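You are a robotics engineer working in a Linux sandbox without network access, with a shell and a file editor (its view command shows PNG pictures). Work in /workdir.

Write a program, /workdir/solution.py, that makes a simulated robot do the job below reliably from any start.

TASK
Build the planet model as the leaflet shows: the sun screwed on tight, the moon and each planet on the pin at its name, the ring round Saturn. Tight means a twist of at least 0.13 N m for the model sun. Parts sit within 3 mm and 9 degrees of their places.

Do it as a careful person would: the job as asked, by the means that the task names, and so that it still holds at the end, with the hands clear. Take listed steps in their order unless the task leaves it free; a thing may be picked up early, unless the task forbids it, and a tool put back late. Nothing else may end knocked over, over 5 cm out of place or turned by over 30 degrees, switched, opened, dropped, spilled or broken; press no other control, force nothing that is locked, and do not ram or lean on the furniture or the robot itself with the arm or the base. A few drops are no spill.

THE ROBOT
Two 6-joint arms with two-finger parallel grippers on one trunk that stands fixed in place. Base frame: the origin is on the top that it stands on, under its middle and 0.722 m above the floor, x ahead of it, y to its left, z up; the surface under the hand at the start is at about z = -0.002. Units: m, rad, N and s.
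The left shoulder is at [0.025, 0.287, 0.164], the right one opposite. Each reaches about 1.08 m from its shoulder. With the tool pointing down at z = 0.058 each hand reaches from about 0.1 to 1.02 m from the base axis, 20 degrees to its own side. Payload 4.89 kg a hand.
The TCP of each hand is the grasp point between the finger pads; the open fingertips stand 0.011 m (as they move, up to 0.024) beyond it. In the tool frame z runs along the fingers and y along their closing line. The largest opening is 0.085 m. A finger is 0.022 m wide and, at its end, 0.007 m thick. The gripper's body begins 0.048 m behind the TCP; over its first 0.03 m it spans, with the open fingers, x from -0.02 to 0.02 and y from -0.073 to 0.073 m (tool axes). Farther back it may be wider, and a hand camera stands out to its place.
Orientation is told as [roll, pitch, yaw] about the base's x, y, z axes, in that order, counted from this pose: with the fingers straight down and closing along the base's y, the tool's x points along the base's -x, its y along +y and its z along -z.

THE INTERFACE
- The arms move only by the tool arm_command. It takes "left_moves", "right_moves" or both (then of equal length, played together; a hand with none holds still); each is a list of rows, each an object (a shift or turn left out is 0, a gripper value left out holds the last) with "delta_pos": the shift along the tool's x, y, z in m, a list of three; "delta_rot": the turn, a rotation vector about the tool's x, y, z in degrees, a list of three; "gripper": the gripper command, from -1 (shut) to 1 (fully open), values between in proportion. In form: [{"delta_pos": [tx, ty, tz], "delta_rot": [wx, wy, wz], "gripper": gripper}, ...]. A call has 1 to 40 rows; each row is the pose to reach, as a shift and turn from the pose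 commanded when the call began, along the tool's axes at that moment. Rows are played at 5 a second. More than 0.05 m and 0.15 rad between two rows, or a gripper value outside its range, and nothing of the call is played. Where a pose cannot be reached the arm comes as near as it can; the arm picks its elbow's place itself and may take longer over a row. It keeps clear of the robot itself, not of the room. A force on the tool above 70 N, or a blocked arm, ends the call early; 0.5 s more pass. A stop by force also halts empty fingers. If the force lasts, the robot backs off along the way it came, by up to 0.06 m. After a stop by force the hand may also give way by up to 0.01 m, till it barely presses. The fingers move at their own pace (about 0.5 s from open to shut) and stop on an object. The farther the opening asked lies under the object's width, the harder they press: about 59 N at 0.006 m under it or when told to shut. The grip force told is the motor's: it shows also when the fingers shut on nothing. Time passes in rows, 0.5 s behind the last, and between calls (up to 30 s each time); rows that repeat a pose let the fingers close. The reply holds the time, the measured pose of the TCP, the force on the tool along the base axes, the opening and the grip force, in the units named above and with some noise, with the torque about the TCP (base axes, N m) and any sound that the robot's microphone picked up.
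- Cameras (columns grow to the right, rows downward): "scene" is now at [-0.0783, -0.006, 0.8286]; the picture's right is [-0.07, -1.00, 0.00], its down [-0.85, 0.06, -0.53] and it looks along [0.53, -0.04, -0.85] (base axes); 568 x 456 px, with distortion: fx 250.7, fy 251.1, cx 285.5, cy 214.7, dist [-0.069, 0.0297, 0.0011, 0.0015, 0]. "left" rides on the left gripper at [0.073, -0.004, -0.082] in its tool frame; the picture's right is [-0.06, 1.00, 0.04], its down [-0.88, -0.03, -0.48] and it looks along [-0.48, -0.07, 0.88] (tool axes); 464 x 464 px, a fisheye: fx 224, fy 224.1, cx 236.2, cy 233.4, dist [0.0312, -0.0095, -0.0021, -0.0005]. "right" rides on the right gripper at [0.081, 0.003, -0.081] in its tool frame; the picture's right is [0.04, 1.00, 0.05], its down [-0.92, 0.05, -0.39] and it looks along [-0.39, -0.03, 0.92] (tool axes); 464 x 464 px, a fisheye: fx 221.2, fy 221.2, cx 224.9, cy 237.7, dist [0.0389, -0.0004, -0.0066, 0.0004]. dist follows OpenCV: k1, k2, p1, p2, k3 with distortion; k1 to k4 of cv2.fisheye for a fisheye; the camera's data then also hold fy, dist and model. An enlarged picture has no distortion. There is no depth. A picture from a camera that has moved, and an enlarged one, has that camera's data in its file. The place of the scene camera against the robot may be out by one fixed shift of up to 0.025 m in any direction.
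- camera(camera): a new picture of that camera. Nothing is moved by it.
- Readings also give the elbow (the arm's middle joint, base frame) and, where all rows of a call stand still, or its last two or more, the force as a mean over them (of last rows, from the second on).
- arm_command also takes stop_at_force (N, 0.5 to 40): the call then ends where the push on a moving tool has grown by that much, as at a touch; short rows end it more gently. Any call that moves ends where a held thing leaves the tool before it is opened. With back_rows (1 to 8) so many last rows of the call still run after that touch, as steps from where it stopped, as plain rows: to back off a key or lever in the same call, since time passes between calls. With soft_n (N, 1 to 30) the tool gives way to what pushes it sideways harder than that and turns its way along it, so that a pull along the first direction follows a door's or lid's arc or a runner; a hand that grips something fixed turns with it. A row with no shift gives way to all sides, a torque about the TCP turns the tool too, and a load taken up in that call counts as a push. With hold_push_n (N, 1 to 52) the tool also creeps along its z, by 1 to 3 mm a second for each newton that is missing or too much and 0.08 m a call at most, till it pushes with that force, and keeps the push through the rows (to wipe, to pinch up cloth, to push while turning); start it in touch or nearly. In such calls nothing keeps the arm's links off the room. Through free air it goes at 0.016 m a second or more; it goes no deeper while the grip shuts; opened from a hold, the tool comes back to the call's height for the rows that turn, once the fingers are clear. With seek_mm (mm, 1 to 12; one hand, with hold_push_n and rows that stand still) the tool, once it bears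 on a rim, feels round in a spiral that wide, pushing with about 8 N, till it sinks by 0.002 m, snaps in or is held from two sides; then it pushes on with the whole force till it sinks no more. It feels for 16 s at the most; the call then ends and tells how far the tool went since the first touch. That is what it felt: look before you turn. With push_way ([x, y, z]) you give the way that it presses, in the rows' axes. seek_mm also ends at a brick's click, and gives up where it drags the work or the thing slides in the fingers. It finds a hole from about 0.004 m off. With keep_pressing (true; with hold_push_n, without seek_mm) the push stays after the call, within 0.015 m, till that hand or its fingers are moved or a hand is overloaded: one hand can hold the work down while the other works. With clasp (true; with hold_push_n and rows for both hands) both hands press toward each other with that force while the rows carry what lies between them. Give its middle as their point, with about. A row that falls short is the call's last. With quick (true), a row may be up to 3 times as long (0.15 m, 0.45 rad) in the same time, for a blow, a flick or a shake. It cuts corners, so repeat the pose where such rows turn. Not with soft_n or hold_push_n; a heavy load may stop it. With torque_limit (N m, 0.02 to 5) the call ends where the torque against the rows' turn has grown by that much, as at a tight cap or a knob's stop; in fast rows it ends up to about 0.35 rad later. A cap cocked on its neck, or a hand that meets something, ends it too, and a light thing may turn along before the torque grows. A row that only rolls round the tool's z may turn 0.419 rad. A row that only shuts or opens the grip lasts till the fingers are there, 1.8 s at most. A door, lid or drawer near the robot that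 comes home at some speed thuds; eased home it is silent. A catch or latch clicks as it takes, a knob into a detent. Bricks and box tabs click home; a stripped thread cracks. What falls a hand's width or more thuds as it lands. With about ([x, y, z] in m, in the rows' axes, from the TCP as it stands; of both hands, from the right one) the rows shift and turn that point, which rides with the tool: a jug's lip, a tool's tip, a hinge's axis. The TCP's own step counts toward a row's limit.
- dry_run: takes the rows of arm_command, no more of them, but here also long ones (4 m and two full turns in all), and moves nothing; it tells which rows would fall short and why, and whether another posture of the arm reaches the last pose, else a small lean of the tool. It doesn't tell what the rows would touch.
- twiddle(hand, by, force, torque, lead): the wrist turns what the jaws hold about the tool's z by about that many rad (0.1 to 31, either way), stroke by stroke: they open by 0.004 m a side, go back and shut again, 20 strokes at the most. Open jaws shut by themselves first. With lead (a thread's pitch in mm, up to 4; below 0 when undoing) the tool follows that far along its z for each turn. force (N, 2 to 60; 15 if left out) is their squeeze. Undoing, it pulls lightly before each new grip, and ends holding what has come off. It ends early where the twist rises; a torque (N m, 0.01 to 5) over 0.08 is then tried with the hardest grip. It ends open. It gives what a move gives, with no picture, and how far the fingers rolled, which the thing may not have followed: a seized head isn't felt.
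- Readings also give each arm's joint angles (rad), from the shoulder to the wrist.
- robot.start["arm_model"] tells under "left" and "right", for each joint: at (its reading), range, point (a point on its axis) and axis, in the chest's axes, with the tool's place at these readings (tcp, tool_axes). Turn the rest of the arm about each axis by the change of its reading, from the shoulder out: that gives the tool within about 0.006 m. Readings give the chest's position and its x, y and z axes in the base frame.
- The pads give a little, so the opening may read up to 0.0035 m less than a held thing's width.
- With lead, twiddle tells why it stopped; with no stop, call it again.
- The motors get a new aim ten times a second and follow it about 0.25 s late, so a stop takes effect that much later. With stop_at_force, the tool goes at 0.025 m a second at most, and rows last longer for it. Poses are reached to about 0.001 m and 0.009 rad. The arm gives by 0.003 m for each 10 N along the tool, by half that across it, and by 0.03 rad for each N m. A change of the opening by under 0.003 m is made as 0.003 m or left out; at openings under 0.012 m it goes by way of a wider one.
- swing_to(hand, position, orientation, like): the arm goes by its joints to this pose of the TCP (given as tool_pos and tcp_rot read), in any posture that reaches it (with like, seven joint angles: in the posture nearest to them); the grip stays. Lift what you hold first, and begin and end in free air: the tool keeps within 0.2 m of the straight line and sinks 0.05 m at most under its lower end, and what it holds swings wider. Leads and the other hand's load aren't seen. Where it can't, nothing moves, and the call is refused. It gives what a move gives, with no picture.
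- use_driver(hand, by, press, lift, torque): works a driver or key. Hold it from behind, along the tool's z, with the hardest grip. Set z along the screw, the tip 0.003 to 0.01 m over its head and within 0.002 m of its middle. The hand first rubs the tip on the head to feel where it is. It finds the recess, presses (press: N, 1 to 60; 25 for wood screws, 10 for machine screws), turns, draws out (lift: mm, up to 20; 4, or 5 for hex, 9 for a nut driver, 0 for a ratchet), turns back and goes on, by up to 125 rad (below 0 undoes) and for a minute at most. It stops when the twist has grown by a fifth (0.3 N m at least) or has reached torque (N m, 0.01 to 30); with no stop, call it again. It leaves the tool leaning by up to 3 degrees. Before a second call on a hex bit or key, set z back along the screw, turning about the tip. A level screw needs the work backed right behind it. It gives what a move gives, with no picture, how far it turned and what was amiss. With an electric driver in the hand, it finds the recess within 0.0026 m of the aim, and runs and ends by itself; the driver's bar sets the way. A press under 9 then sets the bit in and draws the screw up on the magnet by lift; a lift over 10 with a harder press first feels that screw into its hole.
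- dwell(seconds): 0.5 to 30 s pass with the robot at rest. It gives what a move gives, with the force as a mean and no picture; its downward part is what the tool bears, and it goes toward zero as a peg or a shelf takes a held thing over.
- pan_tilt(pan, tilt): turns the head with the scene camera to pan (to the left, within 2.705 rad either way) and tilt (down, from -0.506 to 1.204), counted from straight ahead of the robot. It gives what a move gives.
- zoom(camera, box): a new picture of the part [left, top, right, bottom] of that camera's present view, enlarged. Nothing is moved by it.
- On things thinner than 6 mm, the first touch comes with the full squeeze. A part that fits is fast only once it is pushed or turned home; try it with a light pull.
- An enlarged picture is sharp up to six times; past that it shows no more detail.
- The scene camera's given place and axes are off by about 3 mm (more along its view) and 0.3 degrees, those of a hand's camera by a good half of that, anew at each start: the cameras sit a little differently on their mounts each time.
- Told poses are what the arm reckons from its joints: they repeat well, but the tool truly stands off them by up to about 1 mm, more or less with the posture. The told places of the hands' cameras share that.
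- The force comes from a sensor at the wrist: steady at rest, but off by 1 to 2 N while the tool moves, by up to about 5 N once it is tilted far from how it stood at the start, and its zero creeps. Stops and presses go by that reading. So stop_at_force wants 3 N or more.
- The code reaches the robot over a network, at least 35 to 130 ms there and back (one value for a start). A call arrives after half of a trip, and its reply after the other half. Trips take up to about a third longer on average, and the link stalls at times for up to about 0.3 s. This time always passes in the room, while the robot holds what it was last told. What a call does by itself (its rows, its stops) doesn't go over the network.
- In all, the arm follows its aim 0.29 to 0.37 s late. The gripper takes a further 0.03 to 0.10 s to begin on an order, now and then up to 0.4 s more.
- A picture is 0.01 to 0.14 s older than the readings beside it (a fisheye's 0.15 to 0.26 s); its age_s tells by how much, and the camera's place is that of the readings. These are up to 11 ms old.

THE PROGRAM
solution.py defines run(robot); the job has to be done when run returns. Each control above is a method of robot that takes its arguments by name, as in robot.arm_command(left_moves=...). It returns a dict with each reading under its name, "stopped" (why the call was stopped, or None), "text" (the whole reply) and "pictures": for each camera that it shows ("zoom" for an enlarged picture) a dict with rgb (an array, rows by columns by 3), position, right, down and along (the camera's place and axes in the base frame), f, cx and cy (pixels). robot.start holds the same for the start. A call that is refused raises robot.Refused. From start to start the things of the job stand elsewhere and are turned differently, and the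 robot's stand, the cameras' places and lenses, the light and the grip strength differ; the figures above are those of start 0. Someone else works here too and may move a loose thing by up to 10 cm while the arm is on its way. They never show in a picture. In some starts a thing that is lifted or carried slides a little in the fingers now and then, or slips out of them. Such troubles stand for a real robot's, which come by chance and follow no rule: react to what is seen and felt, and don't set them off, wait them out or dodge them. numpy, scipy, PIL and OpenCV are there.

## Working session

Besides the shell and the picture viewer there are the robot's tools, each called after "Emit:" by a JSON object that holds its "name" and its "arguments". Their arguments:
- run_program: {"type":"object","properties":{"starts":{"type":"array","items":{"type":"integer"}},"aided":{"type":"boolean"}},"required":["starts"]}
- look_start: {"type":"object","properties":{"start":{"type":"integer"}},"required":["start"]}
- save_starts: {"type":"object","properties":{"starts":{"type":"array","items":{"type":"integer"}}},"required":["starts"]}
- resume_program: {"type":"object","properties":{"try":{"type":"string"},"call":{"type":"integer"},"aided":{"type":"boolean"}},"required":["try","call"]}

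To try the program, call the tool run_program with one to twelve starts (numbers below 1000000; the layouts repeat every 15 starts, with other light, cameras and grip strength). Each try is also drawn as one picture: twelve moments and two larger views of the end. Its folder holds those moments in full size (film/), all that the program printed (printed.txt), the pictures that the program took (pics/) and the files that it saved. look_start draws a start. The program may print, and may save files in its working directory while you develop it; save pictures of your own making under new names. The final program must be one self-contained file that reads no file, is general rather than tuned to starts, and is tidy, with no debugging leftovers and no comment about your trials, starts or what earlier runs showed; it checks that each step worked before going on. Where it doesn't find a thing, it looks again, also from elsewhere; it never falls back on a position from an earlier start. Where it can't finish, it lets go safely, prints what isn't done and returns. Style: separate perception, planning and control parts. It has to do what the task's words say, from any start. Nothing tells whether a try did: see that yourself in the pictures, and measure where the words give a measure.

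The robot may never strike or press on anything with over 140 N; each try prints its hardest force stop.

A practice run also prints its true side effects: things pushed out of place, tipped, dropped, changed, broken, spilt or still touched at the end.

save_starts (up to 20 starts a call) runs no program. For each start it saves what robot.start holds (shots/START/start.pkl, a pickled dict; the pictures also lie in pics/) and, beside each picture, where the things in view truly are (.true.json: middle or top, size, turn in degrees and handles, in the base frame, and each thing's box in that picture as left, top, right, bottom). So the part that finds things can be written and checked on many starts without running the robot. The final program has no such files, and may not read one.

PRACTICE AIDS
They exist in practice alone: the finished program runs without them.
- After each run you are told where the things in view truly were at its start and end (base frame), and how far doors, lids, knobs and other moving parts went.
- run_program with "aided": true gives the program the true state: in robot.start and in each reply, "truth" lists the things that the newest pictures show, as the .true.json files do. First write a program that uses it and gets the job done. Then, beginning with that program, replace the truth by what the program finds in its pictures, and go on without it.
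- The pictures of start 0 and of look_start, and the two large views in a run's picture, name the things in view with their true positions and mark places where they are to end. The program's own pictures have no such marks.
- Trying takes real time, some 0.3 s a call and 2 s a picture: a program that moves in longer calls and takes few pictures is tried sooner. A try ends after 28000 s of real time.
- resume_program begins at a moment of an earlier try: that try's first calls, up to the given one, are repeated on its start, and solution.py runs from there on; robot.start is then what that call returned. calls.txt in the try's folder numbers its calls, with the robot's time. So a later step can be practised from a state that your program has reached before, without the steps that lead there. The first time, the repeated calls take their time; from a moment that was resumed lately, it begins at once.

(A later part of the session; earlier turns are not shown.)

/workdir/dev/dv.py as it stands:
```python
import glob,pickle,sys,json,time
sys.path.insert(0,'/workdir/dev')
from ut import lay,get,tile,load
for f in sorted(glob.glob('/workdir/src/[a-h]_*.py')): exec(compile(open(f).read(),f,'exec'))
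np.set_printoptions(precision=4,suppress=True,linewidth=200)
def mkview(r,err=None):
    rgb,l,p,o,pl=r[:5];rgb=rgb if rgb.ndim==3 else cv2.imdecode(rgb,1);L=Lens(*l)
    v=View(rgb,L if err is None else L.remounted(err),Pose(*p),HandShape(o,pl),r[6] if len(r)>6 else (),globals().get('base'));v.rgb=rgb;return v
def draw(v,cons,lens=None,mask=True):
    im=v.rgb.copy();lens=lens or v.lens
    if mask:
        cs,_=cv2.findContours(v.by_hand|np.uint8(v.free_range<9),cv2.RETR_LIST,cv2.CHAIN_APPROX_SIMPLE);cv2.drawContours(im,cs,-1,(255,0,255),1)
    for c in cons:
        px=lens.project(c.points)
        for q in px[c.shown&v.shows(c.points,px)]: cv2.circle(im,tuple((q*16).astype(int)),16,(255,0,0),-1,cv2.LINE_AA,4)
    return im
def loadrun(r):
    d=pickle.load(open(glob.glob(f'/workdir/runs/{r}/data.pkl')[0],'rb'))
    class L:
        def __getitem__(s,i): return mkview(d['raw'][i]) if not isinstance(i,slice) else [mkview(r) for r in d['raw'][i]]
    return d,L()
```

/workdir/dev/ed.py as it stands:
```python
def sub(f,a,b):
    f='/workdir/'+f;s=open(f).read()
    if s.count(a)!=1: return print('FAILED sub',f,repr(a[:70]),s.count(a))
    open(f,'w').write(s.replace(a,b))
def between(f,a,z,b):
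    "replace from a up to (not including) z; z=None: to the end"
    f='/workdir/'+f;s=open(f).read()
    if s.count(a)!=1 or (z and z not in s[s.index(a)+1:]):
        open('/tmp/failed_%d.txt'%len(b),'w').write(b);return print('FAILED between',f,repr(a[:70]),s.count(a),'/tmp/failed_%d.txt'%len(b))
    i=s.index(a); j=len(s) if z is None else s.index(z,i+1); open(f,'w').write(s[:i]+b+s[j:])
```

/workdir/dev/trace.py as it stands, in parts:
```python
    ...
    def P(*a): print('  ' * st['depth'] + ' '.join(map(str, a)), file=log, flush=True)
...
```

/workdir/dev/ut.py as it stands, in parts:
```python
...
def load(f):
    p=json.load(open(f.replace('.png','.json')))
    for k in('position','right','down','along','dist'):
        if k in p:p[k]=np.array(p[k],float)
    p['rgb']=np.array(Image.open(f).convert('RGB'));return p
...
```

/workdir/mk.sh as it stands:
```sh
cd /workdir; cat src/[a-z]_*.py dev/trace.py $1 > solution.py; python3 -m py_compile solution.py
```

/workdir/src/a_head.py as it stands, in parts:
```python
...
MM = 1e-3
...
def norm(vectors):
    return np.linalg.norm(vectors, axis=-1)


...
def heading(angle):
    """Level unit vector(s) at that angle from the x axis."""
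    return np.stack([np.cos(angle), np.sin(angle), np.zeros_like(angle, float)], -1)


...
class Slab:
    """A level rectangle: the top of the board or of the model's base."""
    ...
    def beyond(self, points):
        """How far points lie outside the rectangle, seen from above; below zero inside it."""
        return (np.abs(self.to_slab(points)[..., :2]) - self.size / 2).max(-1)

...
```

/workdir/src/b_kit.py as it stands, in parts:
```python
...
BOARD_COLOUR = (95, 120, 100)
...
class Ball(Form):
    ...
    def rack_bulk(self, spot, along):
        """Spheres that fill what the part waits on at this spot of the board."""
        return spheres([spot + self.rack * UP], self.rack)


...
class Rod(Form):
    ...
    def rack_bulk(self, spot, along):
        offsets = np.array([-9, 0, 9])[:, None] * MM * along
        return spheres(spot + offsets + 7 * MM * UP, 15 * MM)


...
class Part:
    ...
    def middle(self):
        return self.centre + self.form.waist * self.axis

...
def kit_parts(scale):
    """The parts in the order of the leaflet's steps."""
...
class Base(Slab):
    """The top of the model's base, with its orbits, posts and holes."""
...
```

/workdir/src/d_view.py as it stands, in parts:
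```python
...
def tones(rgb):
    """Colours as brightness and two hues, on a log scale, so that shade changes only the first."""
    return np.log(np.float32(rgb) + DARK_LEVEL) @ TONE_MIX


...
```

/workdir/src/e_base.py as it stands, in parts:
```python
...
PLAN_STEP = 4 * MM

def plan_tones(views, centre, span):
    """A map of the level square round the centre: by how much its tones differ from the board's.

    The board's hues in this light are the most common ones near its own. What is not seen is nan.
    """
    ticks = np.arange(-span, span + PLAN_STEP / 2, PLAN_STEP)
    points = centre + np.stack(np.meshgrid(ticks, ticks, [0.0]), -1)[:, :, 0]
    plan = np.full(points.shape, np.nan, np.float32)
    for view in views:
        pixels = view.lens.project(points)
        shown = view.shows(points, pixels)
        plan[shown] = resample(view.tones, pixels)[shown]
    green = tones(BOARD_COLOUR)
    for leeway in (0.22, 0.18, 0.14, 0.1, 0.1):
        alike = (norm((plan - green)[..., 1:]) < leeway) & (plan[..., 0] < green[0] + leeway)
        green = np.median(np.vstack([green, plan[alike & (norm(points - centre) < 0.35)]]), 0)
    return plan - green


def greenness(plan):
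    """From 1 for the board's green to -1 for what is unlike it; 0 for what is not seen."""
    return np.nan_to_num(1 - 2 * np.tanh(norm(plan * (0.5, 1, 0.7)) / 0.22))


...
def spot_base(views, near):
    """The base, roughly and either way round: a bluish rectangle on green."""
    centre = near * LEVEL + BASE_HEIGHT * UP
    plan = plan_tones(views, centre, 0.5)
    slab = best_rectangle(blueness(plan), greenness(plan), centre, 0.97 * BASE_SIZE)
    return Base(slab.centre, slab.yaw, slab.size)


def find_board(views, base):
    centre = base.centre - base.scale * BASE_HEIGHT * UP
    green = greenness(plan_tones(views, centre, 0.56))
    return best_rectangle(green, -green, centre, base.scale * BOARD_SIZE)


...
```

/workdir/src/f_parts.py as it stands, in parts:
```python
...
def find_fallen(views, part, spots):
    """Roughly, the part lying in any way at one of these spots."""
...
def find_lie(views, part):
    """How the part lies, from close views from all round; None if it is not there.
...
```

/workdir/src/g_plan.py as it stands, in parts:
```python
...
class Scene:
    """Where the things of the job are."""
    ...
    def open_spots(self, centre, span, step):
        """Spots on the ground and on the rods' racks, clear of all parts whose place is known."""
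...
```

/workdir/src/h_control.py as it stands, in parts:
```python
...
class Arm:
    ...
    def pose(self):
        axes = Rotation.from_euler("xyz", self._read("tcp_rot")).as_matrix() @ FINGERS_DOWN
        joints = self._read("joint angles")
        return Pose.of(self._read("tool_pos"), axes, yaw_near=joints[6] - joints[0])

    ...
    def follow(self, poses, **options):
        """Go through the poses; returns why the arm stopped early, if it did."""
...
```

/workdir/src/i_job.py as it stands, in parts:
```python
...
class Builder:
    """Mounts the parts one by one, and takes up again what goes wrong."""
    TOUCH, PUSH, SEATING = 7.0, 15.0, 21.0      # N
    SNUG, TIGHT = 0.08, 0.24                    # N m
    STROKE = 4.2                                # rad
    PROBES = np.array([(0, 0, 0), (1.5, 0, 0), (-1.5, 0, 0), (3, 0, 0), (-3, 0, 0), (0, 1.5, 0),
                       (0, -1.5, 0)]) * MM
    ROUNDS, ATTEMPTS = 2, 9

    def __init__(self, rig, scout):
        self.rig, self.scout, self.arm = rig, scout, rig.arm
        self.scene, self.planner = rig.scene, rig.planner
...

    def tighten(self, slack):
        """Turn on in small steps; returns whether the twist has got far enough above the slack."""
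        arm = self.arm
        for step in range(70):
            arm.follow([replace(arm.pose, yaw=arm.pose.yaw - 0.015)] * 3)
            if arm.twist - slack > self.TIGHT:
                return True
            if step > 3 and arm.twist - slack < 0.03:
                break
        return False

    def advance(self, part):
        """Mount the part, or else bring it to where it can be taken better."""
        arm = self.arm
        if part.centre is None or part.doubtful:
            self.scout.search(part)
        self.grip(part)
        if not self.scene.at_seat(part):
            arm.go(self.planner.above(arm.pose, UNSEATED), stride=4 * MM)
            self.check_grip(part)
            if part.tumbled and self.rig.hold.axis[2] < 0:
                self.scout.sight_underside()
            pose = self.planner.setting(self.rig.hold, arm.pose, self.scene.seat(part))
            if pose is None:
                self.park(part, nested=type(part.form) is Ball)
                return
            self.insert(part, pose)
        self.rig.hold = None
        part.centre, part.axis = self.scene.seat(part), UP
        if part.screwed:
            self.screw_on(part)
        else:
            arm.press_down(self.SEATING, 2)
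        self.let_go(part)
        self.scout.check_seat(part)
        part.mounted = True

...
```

View /workdir/pics/a.png

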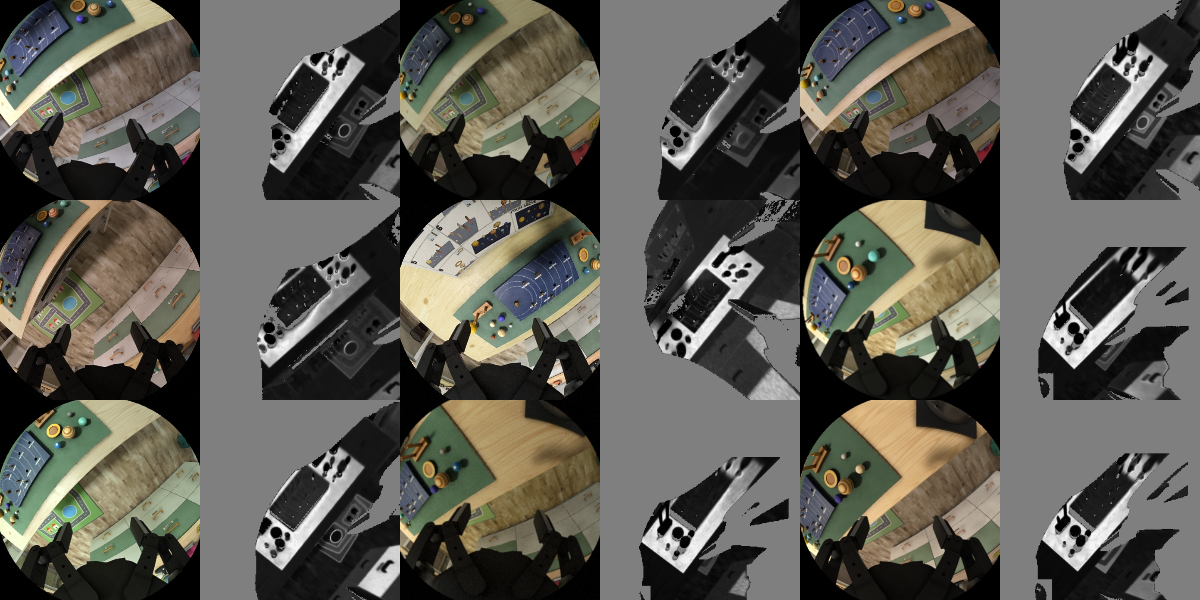

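```bash
cd /workdir; cat > /tmp/e.py <<'E'
exec(open('/workdir/dev/ed.py').read())
sub('src/e_base.py','''    green = greenness(plan_tones(views, centre, 0.56))
''','''    points = plan_points(centre, 0.56)
    green = np.where(base.beyond(points) < 10 * MM, 1, greenness(plan_tones(views, points)))
''')
between('src/e_base.py','def plan_tones','    plan = np.full','''def plan_points(centre, span):
    """The points of a map of the level square round the centre."""
    ticks = np.arange(-span, span + PLAN_STEP / 2, PLAN_STEP)
    return centre + np.stack(np.meshgrid(ticks, ticks, [0.0]), -1)[:, :, 0]


def plan_tones(views, points):
    """By how much the tones at the points of a map differ from the board's; nan where not seen.

    The board's tones in this light are the most common ones near its own.
    """
''')
sub('src/e_base.py','''    green = tones(BOARD_COLOUR)
    for leeway in (0.22, 0.18, 0.14, 0.1, 0.1):
        alike = (norm((plan - green)[..., 1:]) < leeway) & (plan[..., 0] < green[0] + leeway)
        green = np.median(np.vstack([green, plan[alike & (norm(points - centre) < 0.35)]]), 0)
''','''    green, middle = tones(BOARD_COLOUR), plan[norm(points - points.mean((0, 1))) < 0.35]
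    for leeway in (0.22, 0.18, 0.14, 0.1, 0.1):
        alike = (norm((middle - green)[:, 1:]) < leeway) & (middle[:, 0] < green[0] + leeway)
        green = np.median(np.vstack([green, middle[alike]]), 0)
''')
sub('src/e_base.py','plan_tones(views, centre, 0.5)','plan_tones(views, plan_points(centre, 0.5))')
E
python3 /tmp/e.py; python3 dev/t5.py
cat > /tmp/m.py <<'E'
exec(open('/workdir/dev/dv.py').read())
import re
d,V=loadrun('024_start61'); base=Base(*d['base']); P=kit_parts(base.scale); p=P[9]; sc=Scene(base,Slab(*d['board']),P)
for q,c in ((P[8],(.545,-.335)),(P[9],(.578,-.371))): sc.racks[q]=q.form.rack_bulk(np.r_[c,sc.board.centre[2]],heading(sc.board.yaw))
for vs in (V[63:66],V[66:69]):
    s=find_fallen(vs,p,sc.open_spots(np.array([.5626,-.3532,0]),0.1,0.003)); print(s)
p.centre,p.axis=s.centre,s.axis; print(find_lie(V[69:73],p))
E
python3 /tmp/m.py
```

```text
145 [(11, 77, 'right'), (11, 104, 'right'), (11, 110, 'right'), (12, 5, 'right'), (12, 7, 'right'), (12, 16, 'left'), (17, 73, 'left'), (20, 79, 'left')]
[[20, 8], [8, 4], [4, 8], [8, 8], [112, 4], [16, 12], [40, 8], [140, 8], [8, 4], [12, 10], [4, 4], [20, 8], [148, 2], [12, 4], [120, 8]] [ 8. 24.]
[['17', 7, 4], ['22', 5, 7], ['4', 2, 4], ['30', 5, 1], ['31', 6, 5], ['32', 7, 2], ['33', 5, 1], ['36', 6, 0], ['38', 4, 6], ['39', 1, 4], ['40', 3, 3], ['41', 8, 4], ['43', 4, 2], ['44', 4, 4], ['49', 2, 0], ['33', 5, 4], ['35', 10, 4], ['39', 1, 5], ['60', 6, 2], ['61', 6, 4], ['62', 7, 4], ['63', 8, 2], ['64', 6, 1], ['65', 4, 5], ['66', 6, 2], ['67', 5]]
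Sighting(centre=array([ 0.5664, -0.3598,  0.052 ]), axis=array([-0.0013, -0.0005,  1.    ]), merit=np.float64(0.8689655172413793))
Sighting(centre=array([ 0.5661, -0.3596,  0.0522]), axis=array([-0.0047,  0.0003,  1.    ]), merit=np.float64(0.7766323024054983))
Sighting(centre=array([ 0.5661, -0.3598,  0.0517]), axis=array([0., 0., 1.]), merit=np.float64(0.9706744868035191))
```

```bash
cd /workdir; sh mk.sh
```

```text
(no output)
```

Emit:
{"name": "run_program", "arguments": {"starts": [67,68,69,70,71,72,73,74], "aided": true}}

```text
start 67: the program ran to its end; ended at 826 s after 432 calls; force stops 0; side effects: none; picture: runs/028_start67/film.png
truly, at the start (base frame, m): model mercury middle [0.299, 0.097, 0.013], turned 66.0 degrees; model venus middle [0.654, -0.34, 0.016], turned 154.0 degrees; model earth middle [0.415, 0.052, 0.017], turned 81.0 degrees; model moon middle [0.669, -0.262, 0.012], turned -2.0 degrees; model mars middle [0.737, -0.346, 0.015], turned 119.0 degrees; long rod middle [0.602, -0.395, 0.041], turned -29.0 degrees; model jupiter middle [0.379, 0.096, 0.026], turned -93.0 degrees; long rod middle [0.27, 0.014, 0.041], turned -3.0 degrees; model saturn middle [0.702, -0.302, 0.022], turned 129.0 degrees; planet ring middle [0.351, 0.033, 0.008], turned 108.0 degrees; short rod middle [0.3, -0.023, 0.028], turned -12.0 degrees; model uranus middle [0.341, 0.143, 0.019], turned 129.0 degrees; short rod middle [0.572, -0.359, 0.028], turned 177.0 degrees; model neptune middle [0.622, -0.3, 0.019], turned -34.0 degrees; model sun middle [0.671, -0.436, 0.023], turned -60.0 degrees; planet model base middle [0.48, -0.155, 0.021], turned 129.0 degrees
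truly, at the end (base frame, m): model mercury middle [0.557, -0.183, 0.043], turned 59.0 degrees; model venus middle [0.477, -0.222, 0.045], turned 154.0 degrees; model earth middle [0.514, -0.152, 0.046], turned 28.0 degrees; model moon middle [0.525, -0.109, 0.041], turned -32.0 degrees; model mars middle [0.445, -0.179, 0.044], turned 119.0 degrees; long rod middle [0.484, -0.1, 0.043], turned -29.0 degrees; model jupiter middle [0.484, -0.1, 0.095], turned -94.0 degrees; long rod middle [0.404, -0.129, 0.043], turned -3.0 degrees; model saturn middle [0.404, -0.128, 0.091], turned 129.0 degrees; planet ring middle [0.404, -0.129, 0.09], turned 79.0 degrees; short rod middle [0.447, -0.048, 0.03], turned -11.0 degrees; model uranus middle [0.447, -0.048, 0.062], turned 145.0 degrees; short rod middle [0.376, -0.071, 0.03], turned 177.0 degrees; model neptune middle [0.376, -0.07, 0.062], turned -56.0 degrees; model sun middle [0.553, -0.245, 0.059], turned 113.0 degrees; planet model base middle [0.48, -0.156, 0.021], turned 129.0 degrees
The planet model is built.

start 68: the program ran to its end; ended at 825 s after 449 calls; force stops 0; side effects: none; picture: runs/028_start68/film.png
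truly, at the start (base frame, m): model mercury middle [0.244, 0.147, 0.016], turned 134.0 degrees; model venus middle [0.598, -0.245, 0.019], turned -139.0 degrees; model earth middle [0.634, -0.285, 0.02], turned 59.0 degrees; model moon middle [0.645, -0.203, 0.015], turned 142.0 degrees; model mars middle [0.719, -0.286, 0.018], turned 39.0 degrees; long rod middle [0.55, -0.308, 0.045], turned -76.0 degrees; model jupiter middle [0.326, 0.149, 0.03], turned 132.0 degrees; long rod middle [0.219, 0.059, 0.045], turned 100.0 degrees; model saturn middle [0.68, -0.243, 0.026], turned 132.0 degrees; planet ring middle [0.303, 0.082, 0.011], turned 122.0 degrees; short rod middle [0.251, 0.023, 0.032], turned -131.0 degrees; model uranus middle [0.284, 0.196, 0.022], turned 168.0 degrees; short rod middle [0.582, -0.344, 0.032], turned -51.0 degrees; model neptune middle [0.365, 0.106, 0.022], turned 162.0 degrees; model sun middle [0.639, -0.349, 0.026], turned -168.0 degrees; leaflet middle [0.268, -0.338, 0.125], turned 135.0 degrees
truly, at the end (base frame, m): model mercury middle [0.527, -0.129, 0.046], turned 133.0 degrees; model venus middle [0.445, -0.173, 0.049], turned -117.0 degrees; model earth middle [0.481, -0.1, 0.05], turned 157.0 degrees; model moon middle [0.49, -0.054, 0.045], turned 135.0 degrees; model mars middle [0.411, -0.13, 0.048], turned 39.0 degrees; long rod middle [0.447, -0.046, 0.047], turned -76.0 degrees; model jupiter middle [0.447, -0.047, 0.1], turned 131.0 degrees; long rod middle [0.366, -0.079, 0.047], turned 100.0 degrees; model saturn middle [0.366, -0.079, 0.096], turned 131.0 degrees; planet ring middle [0.366, -0.08, 0.096], turned 122.0 degrees; short rod middle [0.408, 0.006, 0.034], turned -131.0 degrees; model uranus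 middle [0.408, 0.006, 0.067], turned -176.0 degrees; short rod middle [0.335, -0.021, 0.034], turned -51.0 degrees; model neptune middle [0.335, -0.021, 0.066], turned 132.0 degrees; model sun middle [0.524, -0.193, 0.063], turned -96.0 degrees; planet model base middle [0.446, -0.104, 0.024], turned 131.0 degrees
The planet model is built.

start 69: the program ran to its end; ended at 838 s after 434 calls; force stops 0; side effects: none; picture: runs/028_start69/film.png
truly, at the start (base frame, m): model mercury middle [0.623, -0.172, 0.022], turned -16.0 degrees; model venus middle [0.701, -0.249, 0.025], turned -24.0 degrees; model earth middle [0.331, 0.115, 0.026], turned -145.0 degrees; model moon middle [0.21, 0.148, 0.021], turned 144.0 degrees; model mars middle [0.617, -0.253, 0.024], turned 1.0 degrees; long rod middle [0.537, -0.281, 0.05], turned 148.0 degrees; model jupiter middle [0.29, 0.155, 0.035], turned 135.0 degrees; long rod middle [0.224, 0.027, 0.05], turned -54.0 degrees; model saturn middle [0.661, -0.209, 0.031], turned 135.0 degrees; planet ring middle [0.269, 0.088, 0.017], turned 129.0 degrees; short rod middle [0.19, 0.06, 0.037], turned 124.0 degrees; model uranus middle [0.246, 0.199, 0.028], turned 29.0 degrees; short rod middle [0.57, -0.314, 0.037], turned -64.0 degrees; model neptune middle [0.58, -0.217, 0.028], turned 5.0 degrees; model sun middle [0.646, -0.34, 0.032], turned 27.0 degrees; leaflet middle [0.201, -0.255, 0.131], turned 138.0 degrees
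truly, at the end (base frame, m): model mercury middle [0.502, -0.107, 0.052], turned -31.0 degrees; model venus middle [0.425, -0.155, 0.055], turned -24.0 degrees; model earth middle [0.455, -0.081, 0.056], turned 170.0 degrees; model moon middle [0.461, -0.036, 0.05], turned 139.0 degrees; model mars middle [0.389, -0.116, 0.053], turned -14.0 degrees; long rod middle [0.419, -0.031, 0.052], turned 148.0 degrees; model jupiter middle [0.419, -0.032, 0.105], turned 136.0 degrees; long rod middle [0.341, -0.069, 0.052], turned -54.0 degrees; model saturn middle [0.341, -0.069, 0.101], turned 135.0 degrees; planet ring middle [0.341, -0.069, 0.1], turned 100.0 degrees; short rod middle [0.306, -0.014, 0.039], turned 124.0 degrees; model uranus middle [0.376, 0.017, 0.072], turned 44.0 degrees; short rod middle [0.376, 0.017, 0.039], turned -64.0 degrees; model neptune middle [0.307, -0.014, 0.071], turned 6.0 degrees; model sun middle [0.504, -0.17, 0.068], turned -164.0 degrees; planet model base middle [0.422, -0.088, 0.03], turned 135.0 degrees
The planet model is built.

start 70: the program ran to its end; ended at 787 s after 451 calls; force stops 0; side effects: none; picture: runs/028_start70/film.png
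truly, at the start (base frame, m): model mercury middle [0.142, 0.175, 0.023], turned -157.0 degrees; model venus middle [0.585, -0.21, 0.027], turned 15.0 degrees; model earth middle [0.269, 0.149, 0.028], turned -159.0 degrees; model moon middle [0.586, -0.127, 0.022], turned 134.0 degrees; model mars middle [0.67, -0.2, 0.025], turned 85.0 degrees; long rod middle [0.504, -0.243, 0.052], turned 41.0 degrees; model jupiter middle [0.225, 0.188, 0.037], turned 139.0 degrees; long rod middle [0.541, -0.275, 0.052], turned 68.0 degrees; model saturn middle [0.626, -0.162, 0.033], turned 139.0 degrees; planet ring middle [0.209, 0.119, 0.018], turned 148.0 degrees; short rod middle [0.165, 0.052, 0.039], turned 31.0 degrees; model uranus middle [0.177, 0.23, 0.029], turned 1.0 degrees; short rod middle [0.128, 0.084, 0.039], turned 60.0 degrees; model neptune middle [0.544, -0.174, 0.029], turned 36.0 degrees; model sun middle [0.594, -0.297, 0.033], turned 3.0 degrees; planet model base middle [0.373, -0.051, 0.031], turned 139.0 degrees
truly, at the end (base frame, m): model mercury middle [0.458, -0.067, 0.054], turned -126.0 degrees; model venus middle [0.382, -0.122, 0.057], turned 46.0 degrees; model earth middle [0.408, -0.044, 0.058], turned 156.0 degrees; model moon middle [0.411, 0.003, 0.052], turned 133.0 degrees; model mars middle [0.342, -0.084, 0.055], turned 85.0 degrees; long rod middle [0.368, 0.005, 0.054], turned 41.0 degrees; model jupiter middle [0.368, 0.005, 0.108], turned 139.0 degrees; long rod middle [0.291, -0.039, 0.054], turned 68.0 degrees; model saturn middle [0.291, -0.039, 0.104], turned 139.0 degrees; planet ring middle [0.291, -0.039, 0.104], turned 149.0 degrees; short rod middle [0.321, 0.052, 0.041], turned 31.0 degrees; model uranus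 middle [0.321, 0.051, 0.074], turned 1.0 degrees; short rod middle [0.251, 0.016, 0.041], turned 60.0 degrees; model neptune middle [0.252, 0.016, 0.074], turned 35.0 degrees; model sun middle [0.464, -0.131, 0.07], turned -152.0 degrees; planet model base middle [0.374, -0.053, 0.031], turned 139.0 degrees
The planet model is built.

start 71: the program ran to its end; ended at 783 s after 433 calls; force stops 0; side effects: none; picture: runs/028_start71/film.png
truly, at the start (base frame, m): model mercury middle [0.256, 0.133, 0.017], turned -8.0 degrees; model venus middle [0.712, -0.282, 0.02], turned -67.0 degrees; model earth middle [0.373, 0.094, 0.021], turned -13.0 degrees; model moon middle [0.641, -0.203, 0.015], turned -179.0 degrees; model mars middle [0.63, -0.281, 0.018], turned -129.0 degrees; long rod middle [0.55, -0.303, 0.044], turned 34.0 degrees; model jupiter middle [0.675, -0.241, 0.03], turned -86.0 degrees; long rod middle [0.232, 0.049, 0.044], turned -39.0 degrees; model saturn middle [0.335, 0.136, 0.026], turned -115.0 degrees; planet ring middle [0.314, 0.071, 0.012], turned -32.0 degrees; short rod middle [0.581, -0.338, 0.032], turned 118.0 degrees; model uranus middle [0.295, 0.181, 0.023], turned 110.0 degrees; short rod middle [0.263, 0.014, 0.032], turned 133.0 degrees; model neptune middle [0.596, -0.243, 0.022], turned 45.0 degrees; model sun middle [0.639, -0.349, 0.026], turned -17.0 degrees; planet model base middle [0.448, -0.107, 0.024], turned 132.0 degrees
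truly, at the end (base frame, m): model mercury middle [0.527, -0.133, 0.046], turned -1.0 degrees; model venus middle [0.449, -0.176, 0.049], turned -67.0 degrees; model earth middle [0.484, -0.105, 0.05], turned -10.0 degrees; model moon middle [0.492, -0.061, 0.044], turned -180.0 degrees; model mars middle [0.416, -0.135, 0.047], turned -122.0 degrees; long rod middle [0.451, -0.054, 0.046], turned 35.0 degrees; model jupiter middle [0.451, -0.054, 0.097], turned -86.0 degrees; long rod middle [0.373, -0.086, 0.046], turned -39.0 degrees; model saturn middle [0.373, -0.086, 0.093], turned -115.0 degrees; planet ring middle [0.373, -0.086, 0.093], turned -2.0 degrees; short rod middle [0.342, -0.03, 0.034], turned 118.0 degrees; model uranus middle [0.412, -0.004, 0.065], turned 111.0 degrees; short rod middle [0.412, -0.004, 0.034], turned 133.0 degrees; model neptune middle [0.342, -0.03, 0.065], turned 44.0 degrees; model sun middle [0.526, -0.194, 0.062], turned 163.0 degrees; planet model base middle [0.45, -0.109, 0.024], turned 132.0 degrees
The planet model is built.

start 72: the program ran to its end; ended at 847 s after 437 calls; force stops 0; side effects: none; picture: runs/028_start72/film.png
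truly, at the start (base frame, m): model mercury middle [0.255, 0.111, 0.016], turned 15.0 degrees; model venus middle [0.69, -0.361, 0.019], turned -27.0 degrees; model earth middle [0.299, 0.156, 0.02], turned -119.0 degrees; model moon middle [0.623, -0.272, 0.014], turned -83.0 degrees; model mars middle [0.604, -0.352, 0.017], turned 151.0 degrees; long rod middle [0.222, 0.026, 0.044], turned 36.0 degrees; model jupiter middle [0.337, 0.106, 0.029], turned 127.0 degrees; long rod middle [0.251, -0.013, 0.044], turned -47.0 degrees; model saturn middle [0.655, -0.315, 0.025], turned 127.0 degrees; planet ring middle [0.308, 0.04, 0.01], turned -63.0 degrees; short rod middle [0.519, -0.368, 0.031], turned 108.0 degrees; model uranus middle [0.572, -0.31, 0.022], turned -62.0 degrees; short rod middle [0.548, -0.407, 0.031], turned -167.0 degrees; model neptune middle [0.372, 0.06, 0.021], turned 137.0 degrees; model sun middle [0.605, -0.434, 0.025], turned -17.0 degrees; leaflet middle [0.214, -0.299, 0.125], turned 123.0 degrees
truly, at the end (base frame, m): model mercury middle [0.511, -0.189, 0.046], turned 14.0 degrees; model venus middle [0.426, -0.226, 0.049], turned -34.0 degrees; model earth middle [0.468, -0.156, 0.05], turned -141.0 degrees; model moon middle [0.481, -0.111, 0.044], turned -98.0 degrees; model mars middle [0.396, -0.181, 0.047], turned 145.0 degrees; long rod middle [0.356, -0.127, 0.046], turned 36.0 degrees; model jupiter middle [0.438, -0.101, 0.1], turned 127.0 degrees; long rod middle [0.438, -0.101, 0.046], turned -47.0 degrees; model saturn middle [0.355, -0.127, 0.095], turned 128.0 degrees; planet ring middle [0.356, -0.126, 0.095], turned -79.0 degrees; short rod middle [0.328, -0.066, 0.033], turned 109.0 degrees; model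 uranus middle [0.403, -0.045, 0.066], turned -55.0 degrees; short rod middle [0.403, -0.045, 0.033], turned -167.0 degrees; model neptune middle [0.329, -0.066, 0.066], turned 107.0 degrees; model sun middle [0.504, -0.252, 0.062], turned 123.0 degrees; planet model base middle [0.433, -0.157, 0.023], turned 127.0 degrees
The planet model is built.

start 73: the program ran to its end; ended at 800 s after 436 calls; force stops 0; side effects: none; picture: runs/028_start73/film.png
truly, at the start (base frame, m): model mercury middle [0.189, 0.176, 0.017], turned -118.0 degrees; model venus middle [0.318, 0.151, 0.021], turned 175.0 degrees; model earth middle [0.645, -0.212, 0.022], turned 0.0 degrees; model moon middle [0.645, -0.127, 0.016], turned -87.0 degrees; model mars middle [0.733, -0.201, 0.019], turned 112.0 degrees; long rod middle [0.563, -0.247, 0.047], turned -53.0 degrees; model jupiter middle [0.273, 0.19, 0.031], turned -34.0 degrees; long rod middle [0.213, 0.05, 0.047], turned 0.0 degrees; model saturn middle [0.687, -0.162, 0.027], turned 140.0 degrees; planet ring middle [0.258, 0.117, 0.012], turned 130.0 degrees; short rod middle [0.175, 0.083, 0.033], turned -172.0 degrees; model uranus middle [0.603, -0.176, 0.023], turned -133.0 degrees; short rod middle [0.601, -0.279, 0.033], turned 73.0 degrees; model neptune middle [0.223, 0.232, 0.023], turned -101.0 degrees; model sun middle [0.672, -0.267, 0.027], turned -142.0 degrees; planet model base middle [0.427, -0.052, 0.025], turned 140.0 degrees
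truly, at the end (base frame, m): model mercury middle [0.514, -0.068, 0.048], turned -118.0 degrees; model venus middle [0.437, -0.124, 0.051], turned 176.0 degrees; model earth middle [0.463, -0.044, 0.052], turned 15.0 degrees; model moon middle [0.465, 0.003, 0.047], turned -125.0 degrees; model mars middle [0.396, -0.085, 0.05], turned 109.0 degrees; long rod middle [0.343, -0.041, 0.049], turned -55.0 degrees; model jupiter middle [0.421, 0.005, 0.104], turned -34.0 degrees; long rod middle [0.421, 0.005, 0.049], turned -1.0 degrees; model saturn middle [0.343, -0.04, 0.099], turned 140.0 degrees; planet ring middle [0.343, -0.04, 0.099], turned 130.0 degrees; short rod middle [0.302, 0.015, 0.035], turned -172.0 degrees; model uranus middle [0.373, 0.053, 0.069], turned -136.0 degrees; short rod middle [0.373, 0.053, 0.035], turned 73.0 degrees; model neptune middle [0.302, 0.015, 0.069], turned -103.0 degrees; model sun middle [0.521, -0.133, 0.065], turned -137.0 degrees; planet model base middle [0.428, -0.054, 0.025], turned 139.0 degrees
The planet model is built.

start 74: the program ran to its end; ended at 823 s after 437 calls; force stops 0; side effects: none; picture: runs/028_start74/film.png
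truly, at the start (base frame, m): model mercury middle [0.629, -0.222, 0.014], turned 8.0 degrees; model venus middle [0.272, 0.178, 0.017], turned -116.0 degrees; model earth middle [0.617, -0.303, 0.018], turned -110.0 degrees; model moon middle [0.232, 0.129, 0.012], turned -40.0 degrees; model mars middle [0.703, -0.305, 0.015], turned -47.0 degrees; long rod middle [0.534, -0.326, 0.042], turned -72.0 degrees; model jupiter middle [0.314, 0.132, 0.027], turned 132.0 degrees; long rod middle [0.238, 0.006, 0.042], turned -166.0 degrees; model saturn middle [0.664, -0.261, 0.023], turned 172.0 degrees; planet ring middle [0.289, 0.065, 0.008], turned 133.0 degrees; short rod middle [0.206, 0.042, 0.029], turned 33.0 degrees; model uranus middle [0.582, -0.264, 0.02], turned 178.0 degrees; short rod middle [0.566, -0.362, 0.029], turned -176.0 degrees; model neptune middle [0.352, 0.088, 0.019], turned -71.0 degrees; model sun middle [0.635, -0.351, 0.023], turned 165.0 degrees; leaflet middle [0.231, -0.315, 0.123], turned 123.0 degrees
truly, at the end (base frame, m): model mercury middle [0.511, -0.148, 0.044], turned -16.0 degrees; model venus middle [0.43, -0.191, 0.047], turned -139.0 degrees; model earth middle [0.466, -0.118, 0.048], turned -87.0 degrees; model moon middle [0.474, -0.073, 0.042], turned -29.0 degrees; model mars middle [0.396, -0.149, 0.045], turned -54.0 degrees; long rod middle [0.431, -0.066, 0.044], turned -74.0 degrees; model jupiter middle [0.431, -0.066, 0.098], turned 132.0 degrees; long rod middle [0.351, -0.099, 0.044], turned -163.0 degrees; model saturn middle [0.351, -0.099, 0.093], turned 173.0 degrees; planet ring middle [0.351, -0.1, 0.093], turned 133.0 degrees; short rod middle [0.319, -0.04, 0.031], turned 26.0 degrees;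 model uranus middle [0.392, -0.014, 0.064], turned -168.0 degrees; short rod middle [0.392, -0.013, 0.031], turned -173.0 degrees; model neptune middle [0.319, -0.041, 0.064], turned -102.0 degrees; model sun middle [0.509, -0.211, 0.06], turned 154.0 degrees; planet model base middle [0.431, -0.123, 0.022], turned 132.0 degrees
The planet model is built.
```

```bash
cd /workdir; cat > dev/chk.py <<'E'
exec(open('/workdir/dev/dv.py').read())
import re
for r in sorted(sum([glob.glob(f'/workdir/runs/{a}*') for a in sys.argv[1:]],[])):
    r=r.split('/')[-1]; log=open(f'runs/{r}/log.txt').read(); d,V=loadrun(r)
    if not d['base']: continue
    m=re.findall(r'> tighten (\S+)\n(.*?)< tighten',log,re.S)
    tw=[[round(100*(float(x)-float(s))) for x in re.findall(r' T (\S+)',b)] for s,b in m]
    mer=[(float(x[2]),x[0],x[1]) for x in re.findall(r'find_(near|racked|held) \(?[v\d,]+\)? (.*?) (?:\.\.|0\.|->).*Seen.*,([\d.]+)\)',log)]
    T={}
    for raw in d['raw'][-3:]:
        for t in raw[5] or []: T[t['name']]=t
    print(r,[(len(t),t[0],t[-4:]) for t in tw],sorted(mer)[:2],'None:',re.findall(r'find_(\w+) \(?[v\d,]+\)? (.*?) (?:\.\. |0\.\S* \S* )?-> None',log)[:3],'tilt',max(t['tilt'] for t in T.values()) if T else '')
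E
python3 dev/chk.py 024 028
```

```text
024_start60 [(20, 13, [18, 18, 20, 42])] [(0.61, 'held', 'Mercury'), (0.77, 'racked', 'Earth')] None: [] tilt 0
024_start61 [(22, 9, [17, 15, 19, 39])] [(0.55, 'racked', 'the rod of Neptune'), (0.59, 'racked', 'the rod of Neptune')] None: [('racked', 'the rod of Neptune'), ('fallen', 'the rod of Neptune'), ('near', 'the rod of Neptune')] tilt 0
024_start62 [(22, 8, [16, 17, 14, 29])] [(0.65, 'held', 'Uranus'), (0.69, 'held', 'Mars')] None: [] tilt 0
024_start63 [(13, 10, [10, 10, 11, 52])] [(0.67, 'held', 'Mercury'), (0.74, 'near', 'the ring')] None: [] tilt 0
024_start64 [(25, 7, [16, 14, 16, 53])] [(0.7, 'racked', 'sun'), (0.72, 'near', 'Mars')] None: [] tilt 0
024_start65 [(15, 11, [14, 14, 13, 60])] [(0.57, 'racked', 'Mars'), (0.59, 'near', 'the rod of Saturn')] None: [('held', 'Mars'), ('near', 'Mars'), ('near', 'Mars')] tilt 0
024_start66 [(13, 9, [8, 10, 9, 33])] [(0.59, 'near', 'Mars'), (0.6, 'near', 'Mars')] None: [('near', 'sun'), ('near', 'sun'), ('near', 'sun')] tilt 0
028_start67 [(23, 9, [16, 16, 17, 26])] [(0.68, 'racked', 'Jupiter'), (0.71, 'racked', 'Mercury')] None: [('held', 'Mercury')] tilt 0
028_start68 [(32, 3, [13, 14, 15, 54])] [(0.61, 'held', 'Mercury'), (0.73, 'near', 'the ring')] None: [] tilt 0
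028_start69 [(15, 11, [14, 15, 17, 31])] [(0.7, 'racked', 'Mercury'), (0.78, 'racked', 'the rod of Neptune')] None: [] tilt 0
028_start70 [(25, 9, [16, 13, 15, 35])] [(0.61, 'held', 'Mercury'), (0.65, 'held', 'the rod of Uranus')] None: [] tilt 0
028_start71 [(23, 9, [14, 15, 15, 37])] [(0.81, 'near', 'Earth'), (0.81, 'near', 'the ring')] None: [('held', 'Mercury')] tilt 0
028_start72 [(25, 10, [21, 20, 21, 47])] [(0.68, 'near', 'the ring'), (0.77, 'held', 'the rod of Uranus')] None: [('held', 'the ring')] tilt 0
028_start73 [(18, 11, [23, 24, 21, 25])] [(0.75, 'held', 'Mercury'), (0.81, 'near', 'the ring')] None: [] tilt 0
028_start74 [(22, 7, [12, 12, 19, 38])] [(0.74, 'racked', 'Mercury'), (0.81, 'near', 'the ring')] None: [] tilt 0
```

```bash
cd /workdir; grep -B1 "< tighten" runs/028_start73/log.txt runs/024_start66/log.txt | cut -c1-100; cat > solution.py <<'E'
import numpy as np
def run(robot):
    out=[]
    for i in range(16):
        r=robot.arm_command(left_moves=[{"delta_rot":[0,0,0.6]}]*3)
        out.append(r['left_ft_torque'][2])
        if 'heard' in r['text']: print(r['text'][-100:])
    print(out)
    robot.arm_command(left_moves=[{"gripper":1}])
E
```

```text
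runs/028_start73/log.txt-      #119 290.1 arm_c 3 [519.3, -131.1, 77.1] F [-1.0, -0.6, 0.3] w 51.7 T
runs/028_start73/log.txt:    < tighten True
--
runs/024_start66/log.txt-      #159 371.2 arm_c 3 [525.9, -177.3, 77.0] F [0.0, -0.3, 0.5] w 48.8 T 
runs/024_start66/log.txt:    < tighten True
```

Emit:
{"name": "resume_program", "arguments": {"try": "024_start66", "call": 159}}

```text
start 66: the program ran to its end; ended at 394 s after 17 calls; force stops 0; side effects: none; picture: runs/029_start66/film.png
truly, at the start (base frame, m): model mercury middle [0.214, 0.105, 0.02], turned 31.0 degrees; model venus middle [0.335, 0.083, 0.023], turned -25.0 degrees; model earth middle [0.246, 0.157, 0.024], turned -35.0 degrees; model moon middle [0.642, -0.171, 0.019], turned 175.0 degrees; model mars middle [0.724, -0.239, 0.022], turned -103.0 degrees; long rod middle [0.603, -0.313, 0.048], turned 78.0 degrees; model jupiter middle [0.292, 0.119, 0.033], turned 58.0 degrees; long rod middle [0.239, -0.011, 0.048], turned 149.0 degrees; model saturn middle [0.682, -0.204, 0.029], turned -6.0 degrees; planet ring middle [0.28, 0.052, 0.015], turned 136.0 degrees; short rod middle [0.567, -0.284, 0.035], turned 123.0 degrees; model uranus middle [0.604, -0.218, 0.026], turned 151.0 degrees; short rod middle [0.203, 0.018, 0.035], turned -167.0 degrees; model neptune middle [0.643, -0.25, 0.026], turned 92.0 degrees; model sun middle [0.685, -0.307, 0.03], turned 122.0 degrees; leaflet middle [0.24, -0.267, 0.13], turned 140.0 degrees
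truly, at the end (base frame, m): model mercury middle [0.214, 0.105, 0.02], turned 31.0 degrees; model venus middle [0.335, 0.083, 0.023], turned -25.0 degrees; model earth middle [0.246, 0.157, 0.024], turned -35.0 degrees; model moon middle [0.642, -0.171, 0.019], turned 175.0 degrees; model mars middle [0.724, -0.239, 0.022], turned -103.0 degrees; long rod middle [0.603, -0.313, 0.048], turned 78.0 degrees; model jupiter middle [0.292, 0.119, 0.033], turned 58.0 degrees; long rod middle [0.239, -0.011, 0.048], turned 149.0 degrees; model saturn middle [0.682, -0.204, 0.029], turned -6.0 degrees; planet ring middle [0.28, 0.052, 0.015], turned 136.0 degrees; short rod middle [0.567, -0.284, 0.035], turned 123.0 degrees; model uranus middle [0.604, -0.218, 0.026], turned 151.0 degrees; short rod middle [0.203, 0.018, 0.035], turned -167.0 degrees; model neptune middle [0.643, -0.25, 0.026], turned 92.0 degrees; model sun middle [0.526, -0.178, 0.065], turned -108.0 degrees; planet model base middle [0.45, -0.093, 0.028], turned 132.0 degrees
[0.59, 0.87, 0.86, 0.87, 0.83, 0.82, 0.48, 0.53, 0.87, 0.63, 0.59, 0.8, 0.64, 0.83, 0.33, 0.88]
```

Emit:
{"name": "resume_program", "arguments": {"try": "028_start73", "call": 119}}

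```text
start 73: the program ran to its end; ended at 313 s after 17 calls; force stops 0; side effects: none; picture: runs/030_start73/film.png
truly, at the start (base frame, m): model mercury middle [0.189, 0.176, 0.017], turned -118.0 degrees; model venus middle [0.318, 0.151, 0.021], turned 175.0 degrees; model earth middle [0.645, -0.212, 0.022], turned 0.0 degrees; model moon middle [0.645, -0.127, 0.016], turned -87.0 degrees; model mars middle [0.733, -0.201, 0.019], turned 112.0 degrees; long rod middle [0.563, -0.247, 0.047], turned -53.0 degrees; model jupiter middle [0.273, 0.19, 0.031], turned -34.0 degrees; long rod middle [0.213, 0.05, 0.047], turned 0.0 degrees; model saturn middle [0.687, -0.162, 0.027], turned 140.0 degrees; planet ring middle [0.258, 0.117, 0.012], turned 130.0 degrees; short rod middle [0.175, 0.083, 0.033], turned -172.0 degrees; model uranus middle [0.603, -0.176, 0.023], turned -133.0 degrees; short rod middle [0.601, -0.279, 0.033], turned 73.0 degrees; model neptune middle [0.223, 0.232, 0.023], turned -101.0 degrees; model sun middle [0.672, -0.267, 0.027], turned -142.0 degrees; planet model base middle [0.427, -0.052, 0.025], turned 140.0 degrees
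truly, at the end (base frame, m): model mercury middle [0.189, 0.176, 0.017], turned -118.0 degrees; model venus middle [0.318, 0.151, 0.021], turned 175.0 degrees; model earth middle [0.645, -0.212, 0.022], turned 0.0 degrees; model moon middle [0.645, -0.127, 0.016], turned -87.0 degrees; model mars middle [0.733, -0.201, 0.019], turned 112.0 degrees; long rod middle [0.563, -0.247, 0.047], turned -53.0 degrees; model jupiter middle [0.273, 0.19, 0.031], turned -34.0 degrees; long rod middle [0.213, 0.05, 0.047], turned 0.0 degrees; model saturn middle [0.687, -0.162, 0.027], turned 140.0 degrees; planet ring middle [0.258, 0.117, 0.012], turned 130.0 degrees; short rod middle [0.175, 0.083, 0.033], turned -172.0 degrees; model uranus middle [0.603, -0.176, 0.023], turned -133.0 degrees; short rod middle [0.601, -0.279, 0.033], turned 73.0 degrees; model neptune middle [0.223, 0.232, 0.023], turned -101.0 degrees; model sun middle [0.519, -0.132, 0.065], turned -146.0 degrees; planet model base middle [0.432, -0.048, 0.025], turned 136.0 degrees
[0.24, 0.25, 0.26, 0.23, 0.25, 0.25, 0.24, 0.25, 0.3, 0.54, 0.57, 0.58, 0.6, 0.53, 0.38, 0.51]
```

```bash
cd /workdir; cat > /tmp/m.py <<'E'
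import re,glob,json,numpy as np
seen=set()
for f in sorted(glob.glob('/workdir/runs/0*/log.txt')):
    r=f.split('/')[-2]; s=int(r[9:]); L=json.load(open(f'/workdir/lay/{s%15}.json')); log=open(f).read()
    if 'HELD' not in log and 'grip' not in log: continue
    seen.add(s)
    for n in {t['name'] for t in L}:
        if 'rod' in n or 'base' in n: continue
        i=log.find('HELD '+n) if n!='leaflet' else len(log)
        m=re.findall(r'TRUTH '+n+r' (\[.*?\])',log[:i]) if i>0 else []
        c=[t for t in L if t['name']==n][0]['centre']
        if m and np.linalg.norm(np.subtract(eval(m[-1]),c)[:2])>0.006: print(r,n,c,m[-1],len(m))
print(len(seen),sorted(seen))
E
python3 /tmp/m.py; sed -n '/> survey/,/> advance sun/p' runs/024_start66/log.txt | grep "arm_c" | cut -c1-70;  sed -n '/> grip sun/,/TROUBLE/p' runs/024_start66/log.txt | head -9 | cut -c1-110
```

```text
021_start44 model uranus [0.582, -0.263, 0.02] [0.63, -0.25, 0.013] 1
021_start44 planet ring [0.291, 0.064, 0.008] [0.287, 0.095, 0.007] 1
024_start66 model sun [0.685, -0.306, 0.03] [0.633, -0.383, 0.03] 2
29 [30, 31, 32, 33, 35, 36, 38, 39, 40, 41, 42, 43, 44, 49, 60, 61, 62, 63, 64, 65, 66, 67, 68, 69, 70, 71, 72, 73, 74]
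    #29 52.6 arm_c 26 [638.3, -241.2, 176.7] F [-1.0, 0.1, 0.3] w 85.1
    #32 59.2 arm_c 23 [638.2, -240.8, 175.4] F [0.0, 0.0, -0.3] w 85.1
    #35 63.9 arm_c 14 [637.8, -240.9, 176.3] F [-0.3, 0.1, 0.5] w 85.1
    #38 69.3 arm_c 17 [259.6, 76.9, 175.5] F [-0.6, -0.3, 0.4] w 85.1 
    #41 74.0 arm_c 14 [259.6, 76.5, 176.2] F [-0.5, -0.5, -0.4] w 85.1
    #44 80.6 arm_c 23 [260.2, 76.5, 175.4] F [-0.6, -0.7, 0.5] w 85.1 
  > grip sun
    = grasp  sun -> Pose([683.6, -305.3, 39.6],-3.27,11) (0.5s)
    #47 119.3 arm_c 34 [682.2, -300.0, 90.3] F [-0.2, -0.6, 0.7] w 85.1 T 0.0
       TRUTH model sun [0.636, -0.382, 0.03] tilt 6 yaw 118.0 [0.003, 0.057]
    #48 120.4 arm_c 1 [682.3, -299.9, 90.4] F [-0.1, -1.0, 0.6] w 61.1 T 0.02
       TRUTH model sun [0.633, -0.383, 0.03] tilt 0 yaw 118.0 [0.006, 0.053]
    > sight_part sun
      #49 121.5 dwell [682.3, -299.9, 90.4] F [0.1, -0.9, 0.5] w 61.1 T 0.01
      = find_near (v14) sun 0.008 0 -> None (0.1s)
```

```bash
cd /workdir; cat > /tmp/e.py <<'E'
exec(open('/workdir/dev/ed.py').read())
sub('src/i_job.py','    SNUG, TIGHT = 0.08, 0.24                    # N m','    SNUG, TIGHT, HOME = 0.08, 0.2, 0.32         # N m')
between('src/i_job.py','    def tighten(self, slack):','    def advance(self','''    def tighten(self, slack):
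        """Turn on in small steps, to the thread's stop at most; returns whether the sun is tight."""
        arm = self.arm
        for step in range(60):
            arm.follow([replace(arm.pose, yaw=arm.pose.yaw - 0.01)] * 3)
            twist = arm.twist - slack
            if twist > self.HOME or (step > 5 and twist < 0.03):
                break
        return twist > self.TIGHT

''')
E
python3 /tmp/e.py; cat dev/pl.py | head -30
```

```text
exec(open('/workdir/dev/dv.py').read())
st=pickle.load(open('/workdir/shots/0/start.pkl','rb'));reach=Reach(st)
def scene_of(s,shift=np.zeros(3)):
    t=get(s,'planet model base');k=t['size'][0]/0.33
    b=Base(np.array([*t['centre'][:2],t['foot_top_z'][0]+0.02*k])+shift,np.radians(t['yaw']),k*BASE_SIZE)
    sc=Scene(b,Slab(b.to_room([0,-0.025*k,-0.02*k]),b.yaw,k*BOARD_SIZE),kit_parts(k));L=lay(s)
    for p in sc.parts:
        n='planet ring' if 'ring' in p.name else ('long rod' if p.form.foot>0.05 else 'short rod') if 'rod' in p.name else 'model '+p.name.lower()
        t=[t for t in L if t['name']==n][0];L.remove(t);spot=np.array([*t['centre'][:2],sc.board.centre[2]])+shift
        p.centre=spot+(p.form.rack+p.form.foot)*UP;sc.racks[p]=p.form.rack_bulk(spot,heading(b.yaw))
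    return sc
if __name__=='__main__':
  for s in map(int,sys.argv[1:]):
    sc=scene_of(s);pl=Planner(reach,sc,np.array([0.08,0,-0.082]));out=[];t0=time.time()
    for p in sc.parts:
        try:
            g=pl.grasp(p);h=Hold.of(g,p);r=pl._clearance(g,h,sc.obstacles(p,p.centre),0)
            q=pl.setting(h,g,sc.seat(p));r2=pl._clearance(q,h,sc.obstacles(p,sc.seat(p)),0) if q else -1
            out.append(f"{p.name.replace('the rod of ','r').replace('the ','')[:3]} {np.degrees(g.lean@np.cross(UP,heading(g.yaw))):.0f}:{r*1000:.0f}/{r2*1000:.0f}"+(f"x{h.centre[0]/MM:.0f}" if abs(h.centre[0])>MM else "")+(f"d{(fingertip_reach(p.form.width)-h.centre[2])/MM:.0f}" if fingertip_reach(p.form.width)-h.centre[2]<9*MM else ""))
        except Trouble as e: out.append(str(e).upper())
        p.centre=sc.seat(p);p.mounted=True
    print(s,' '.join(out),round(time.time()-t0,1))
```

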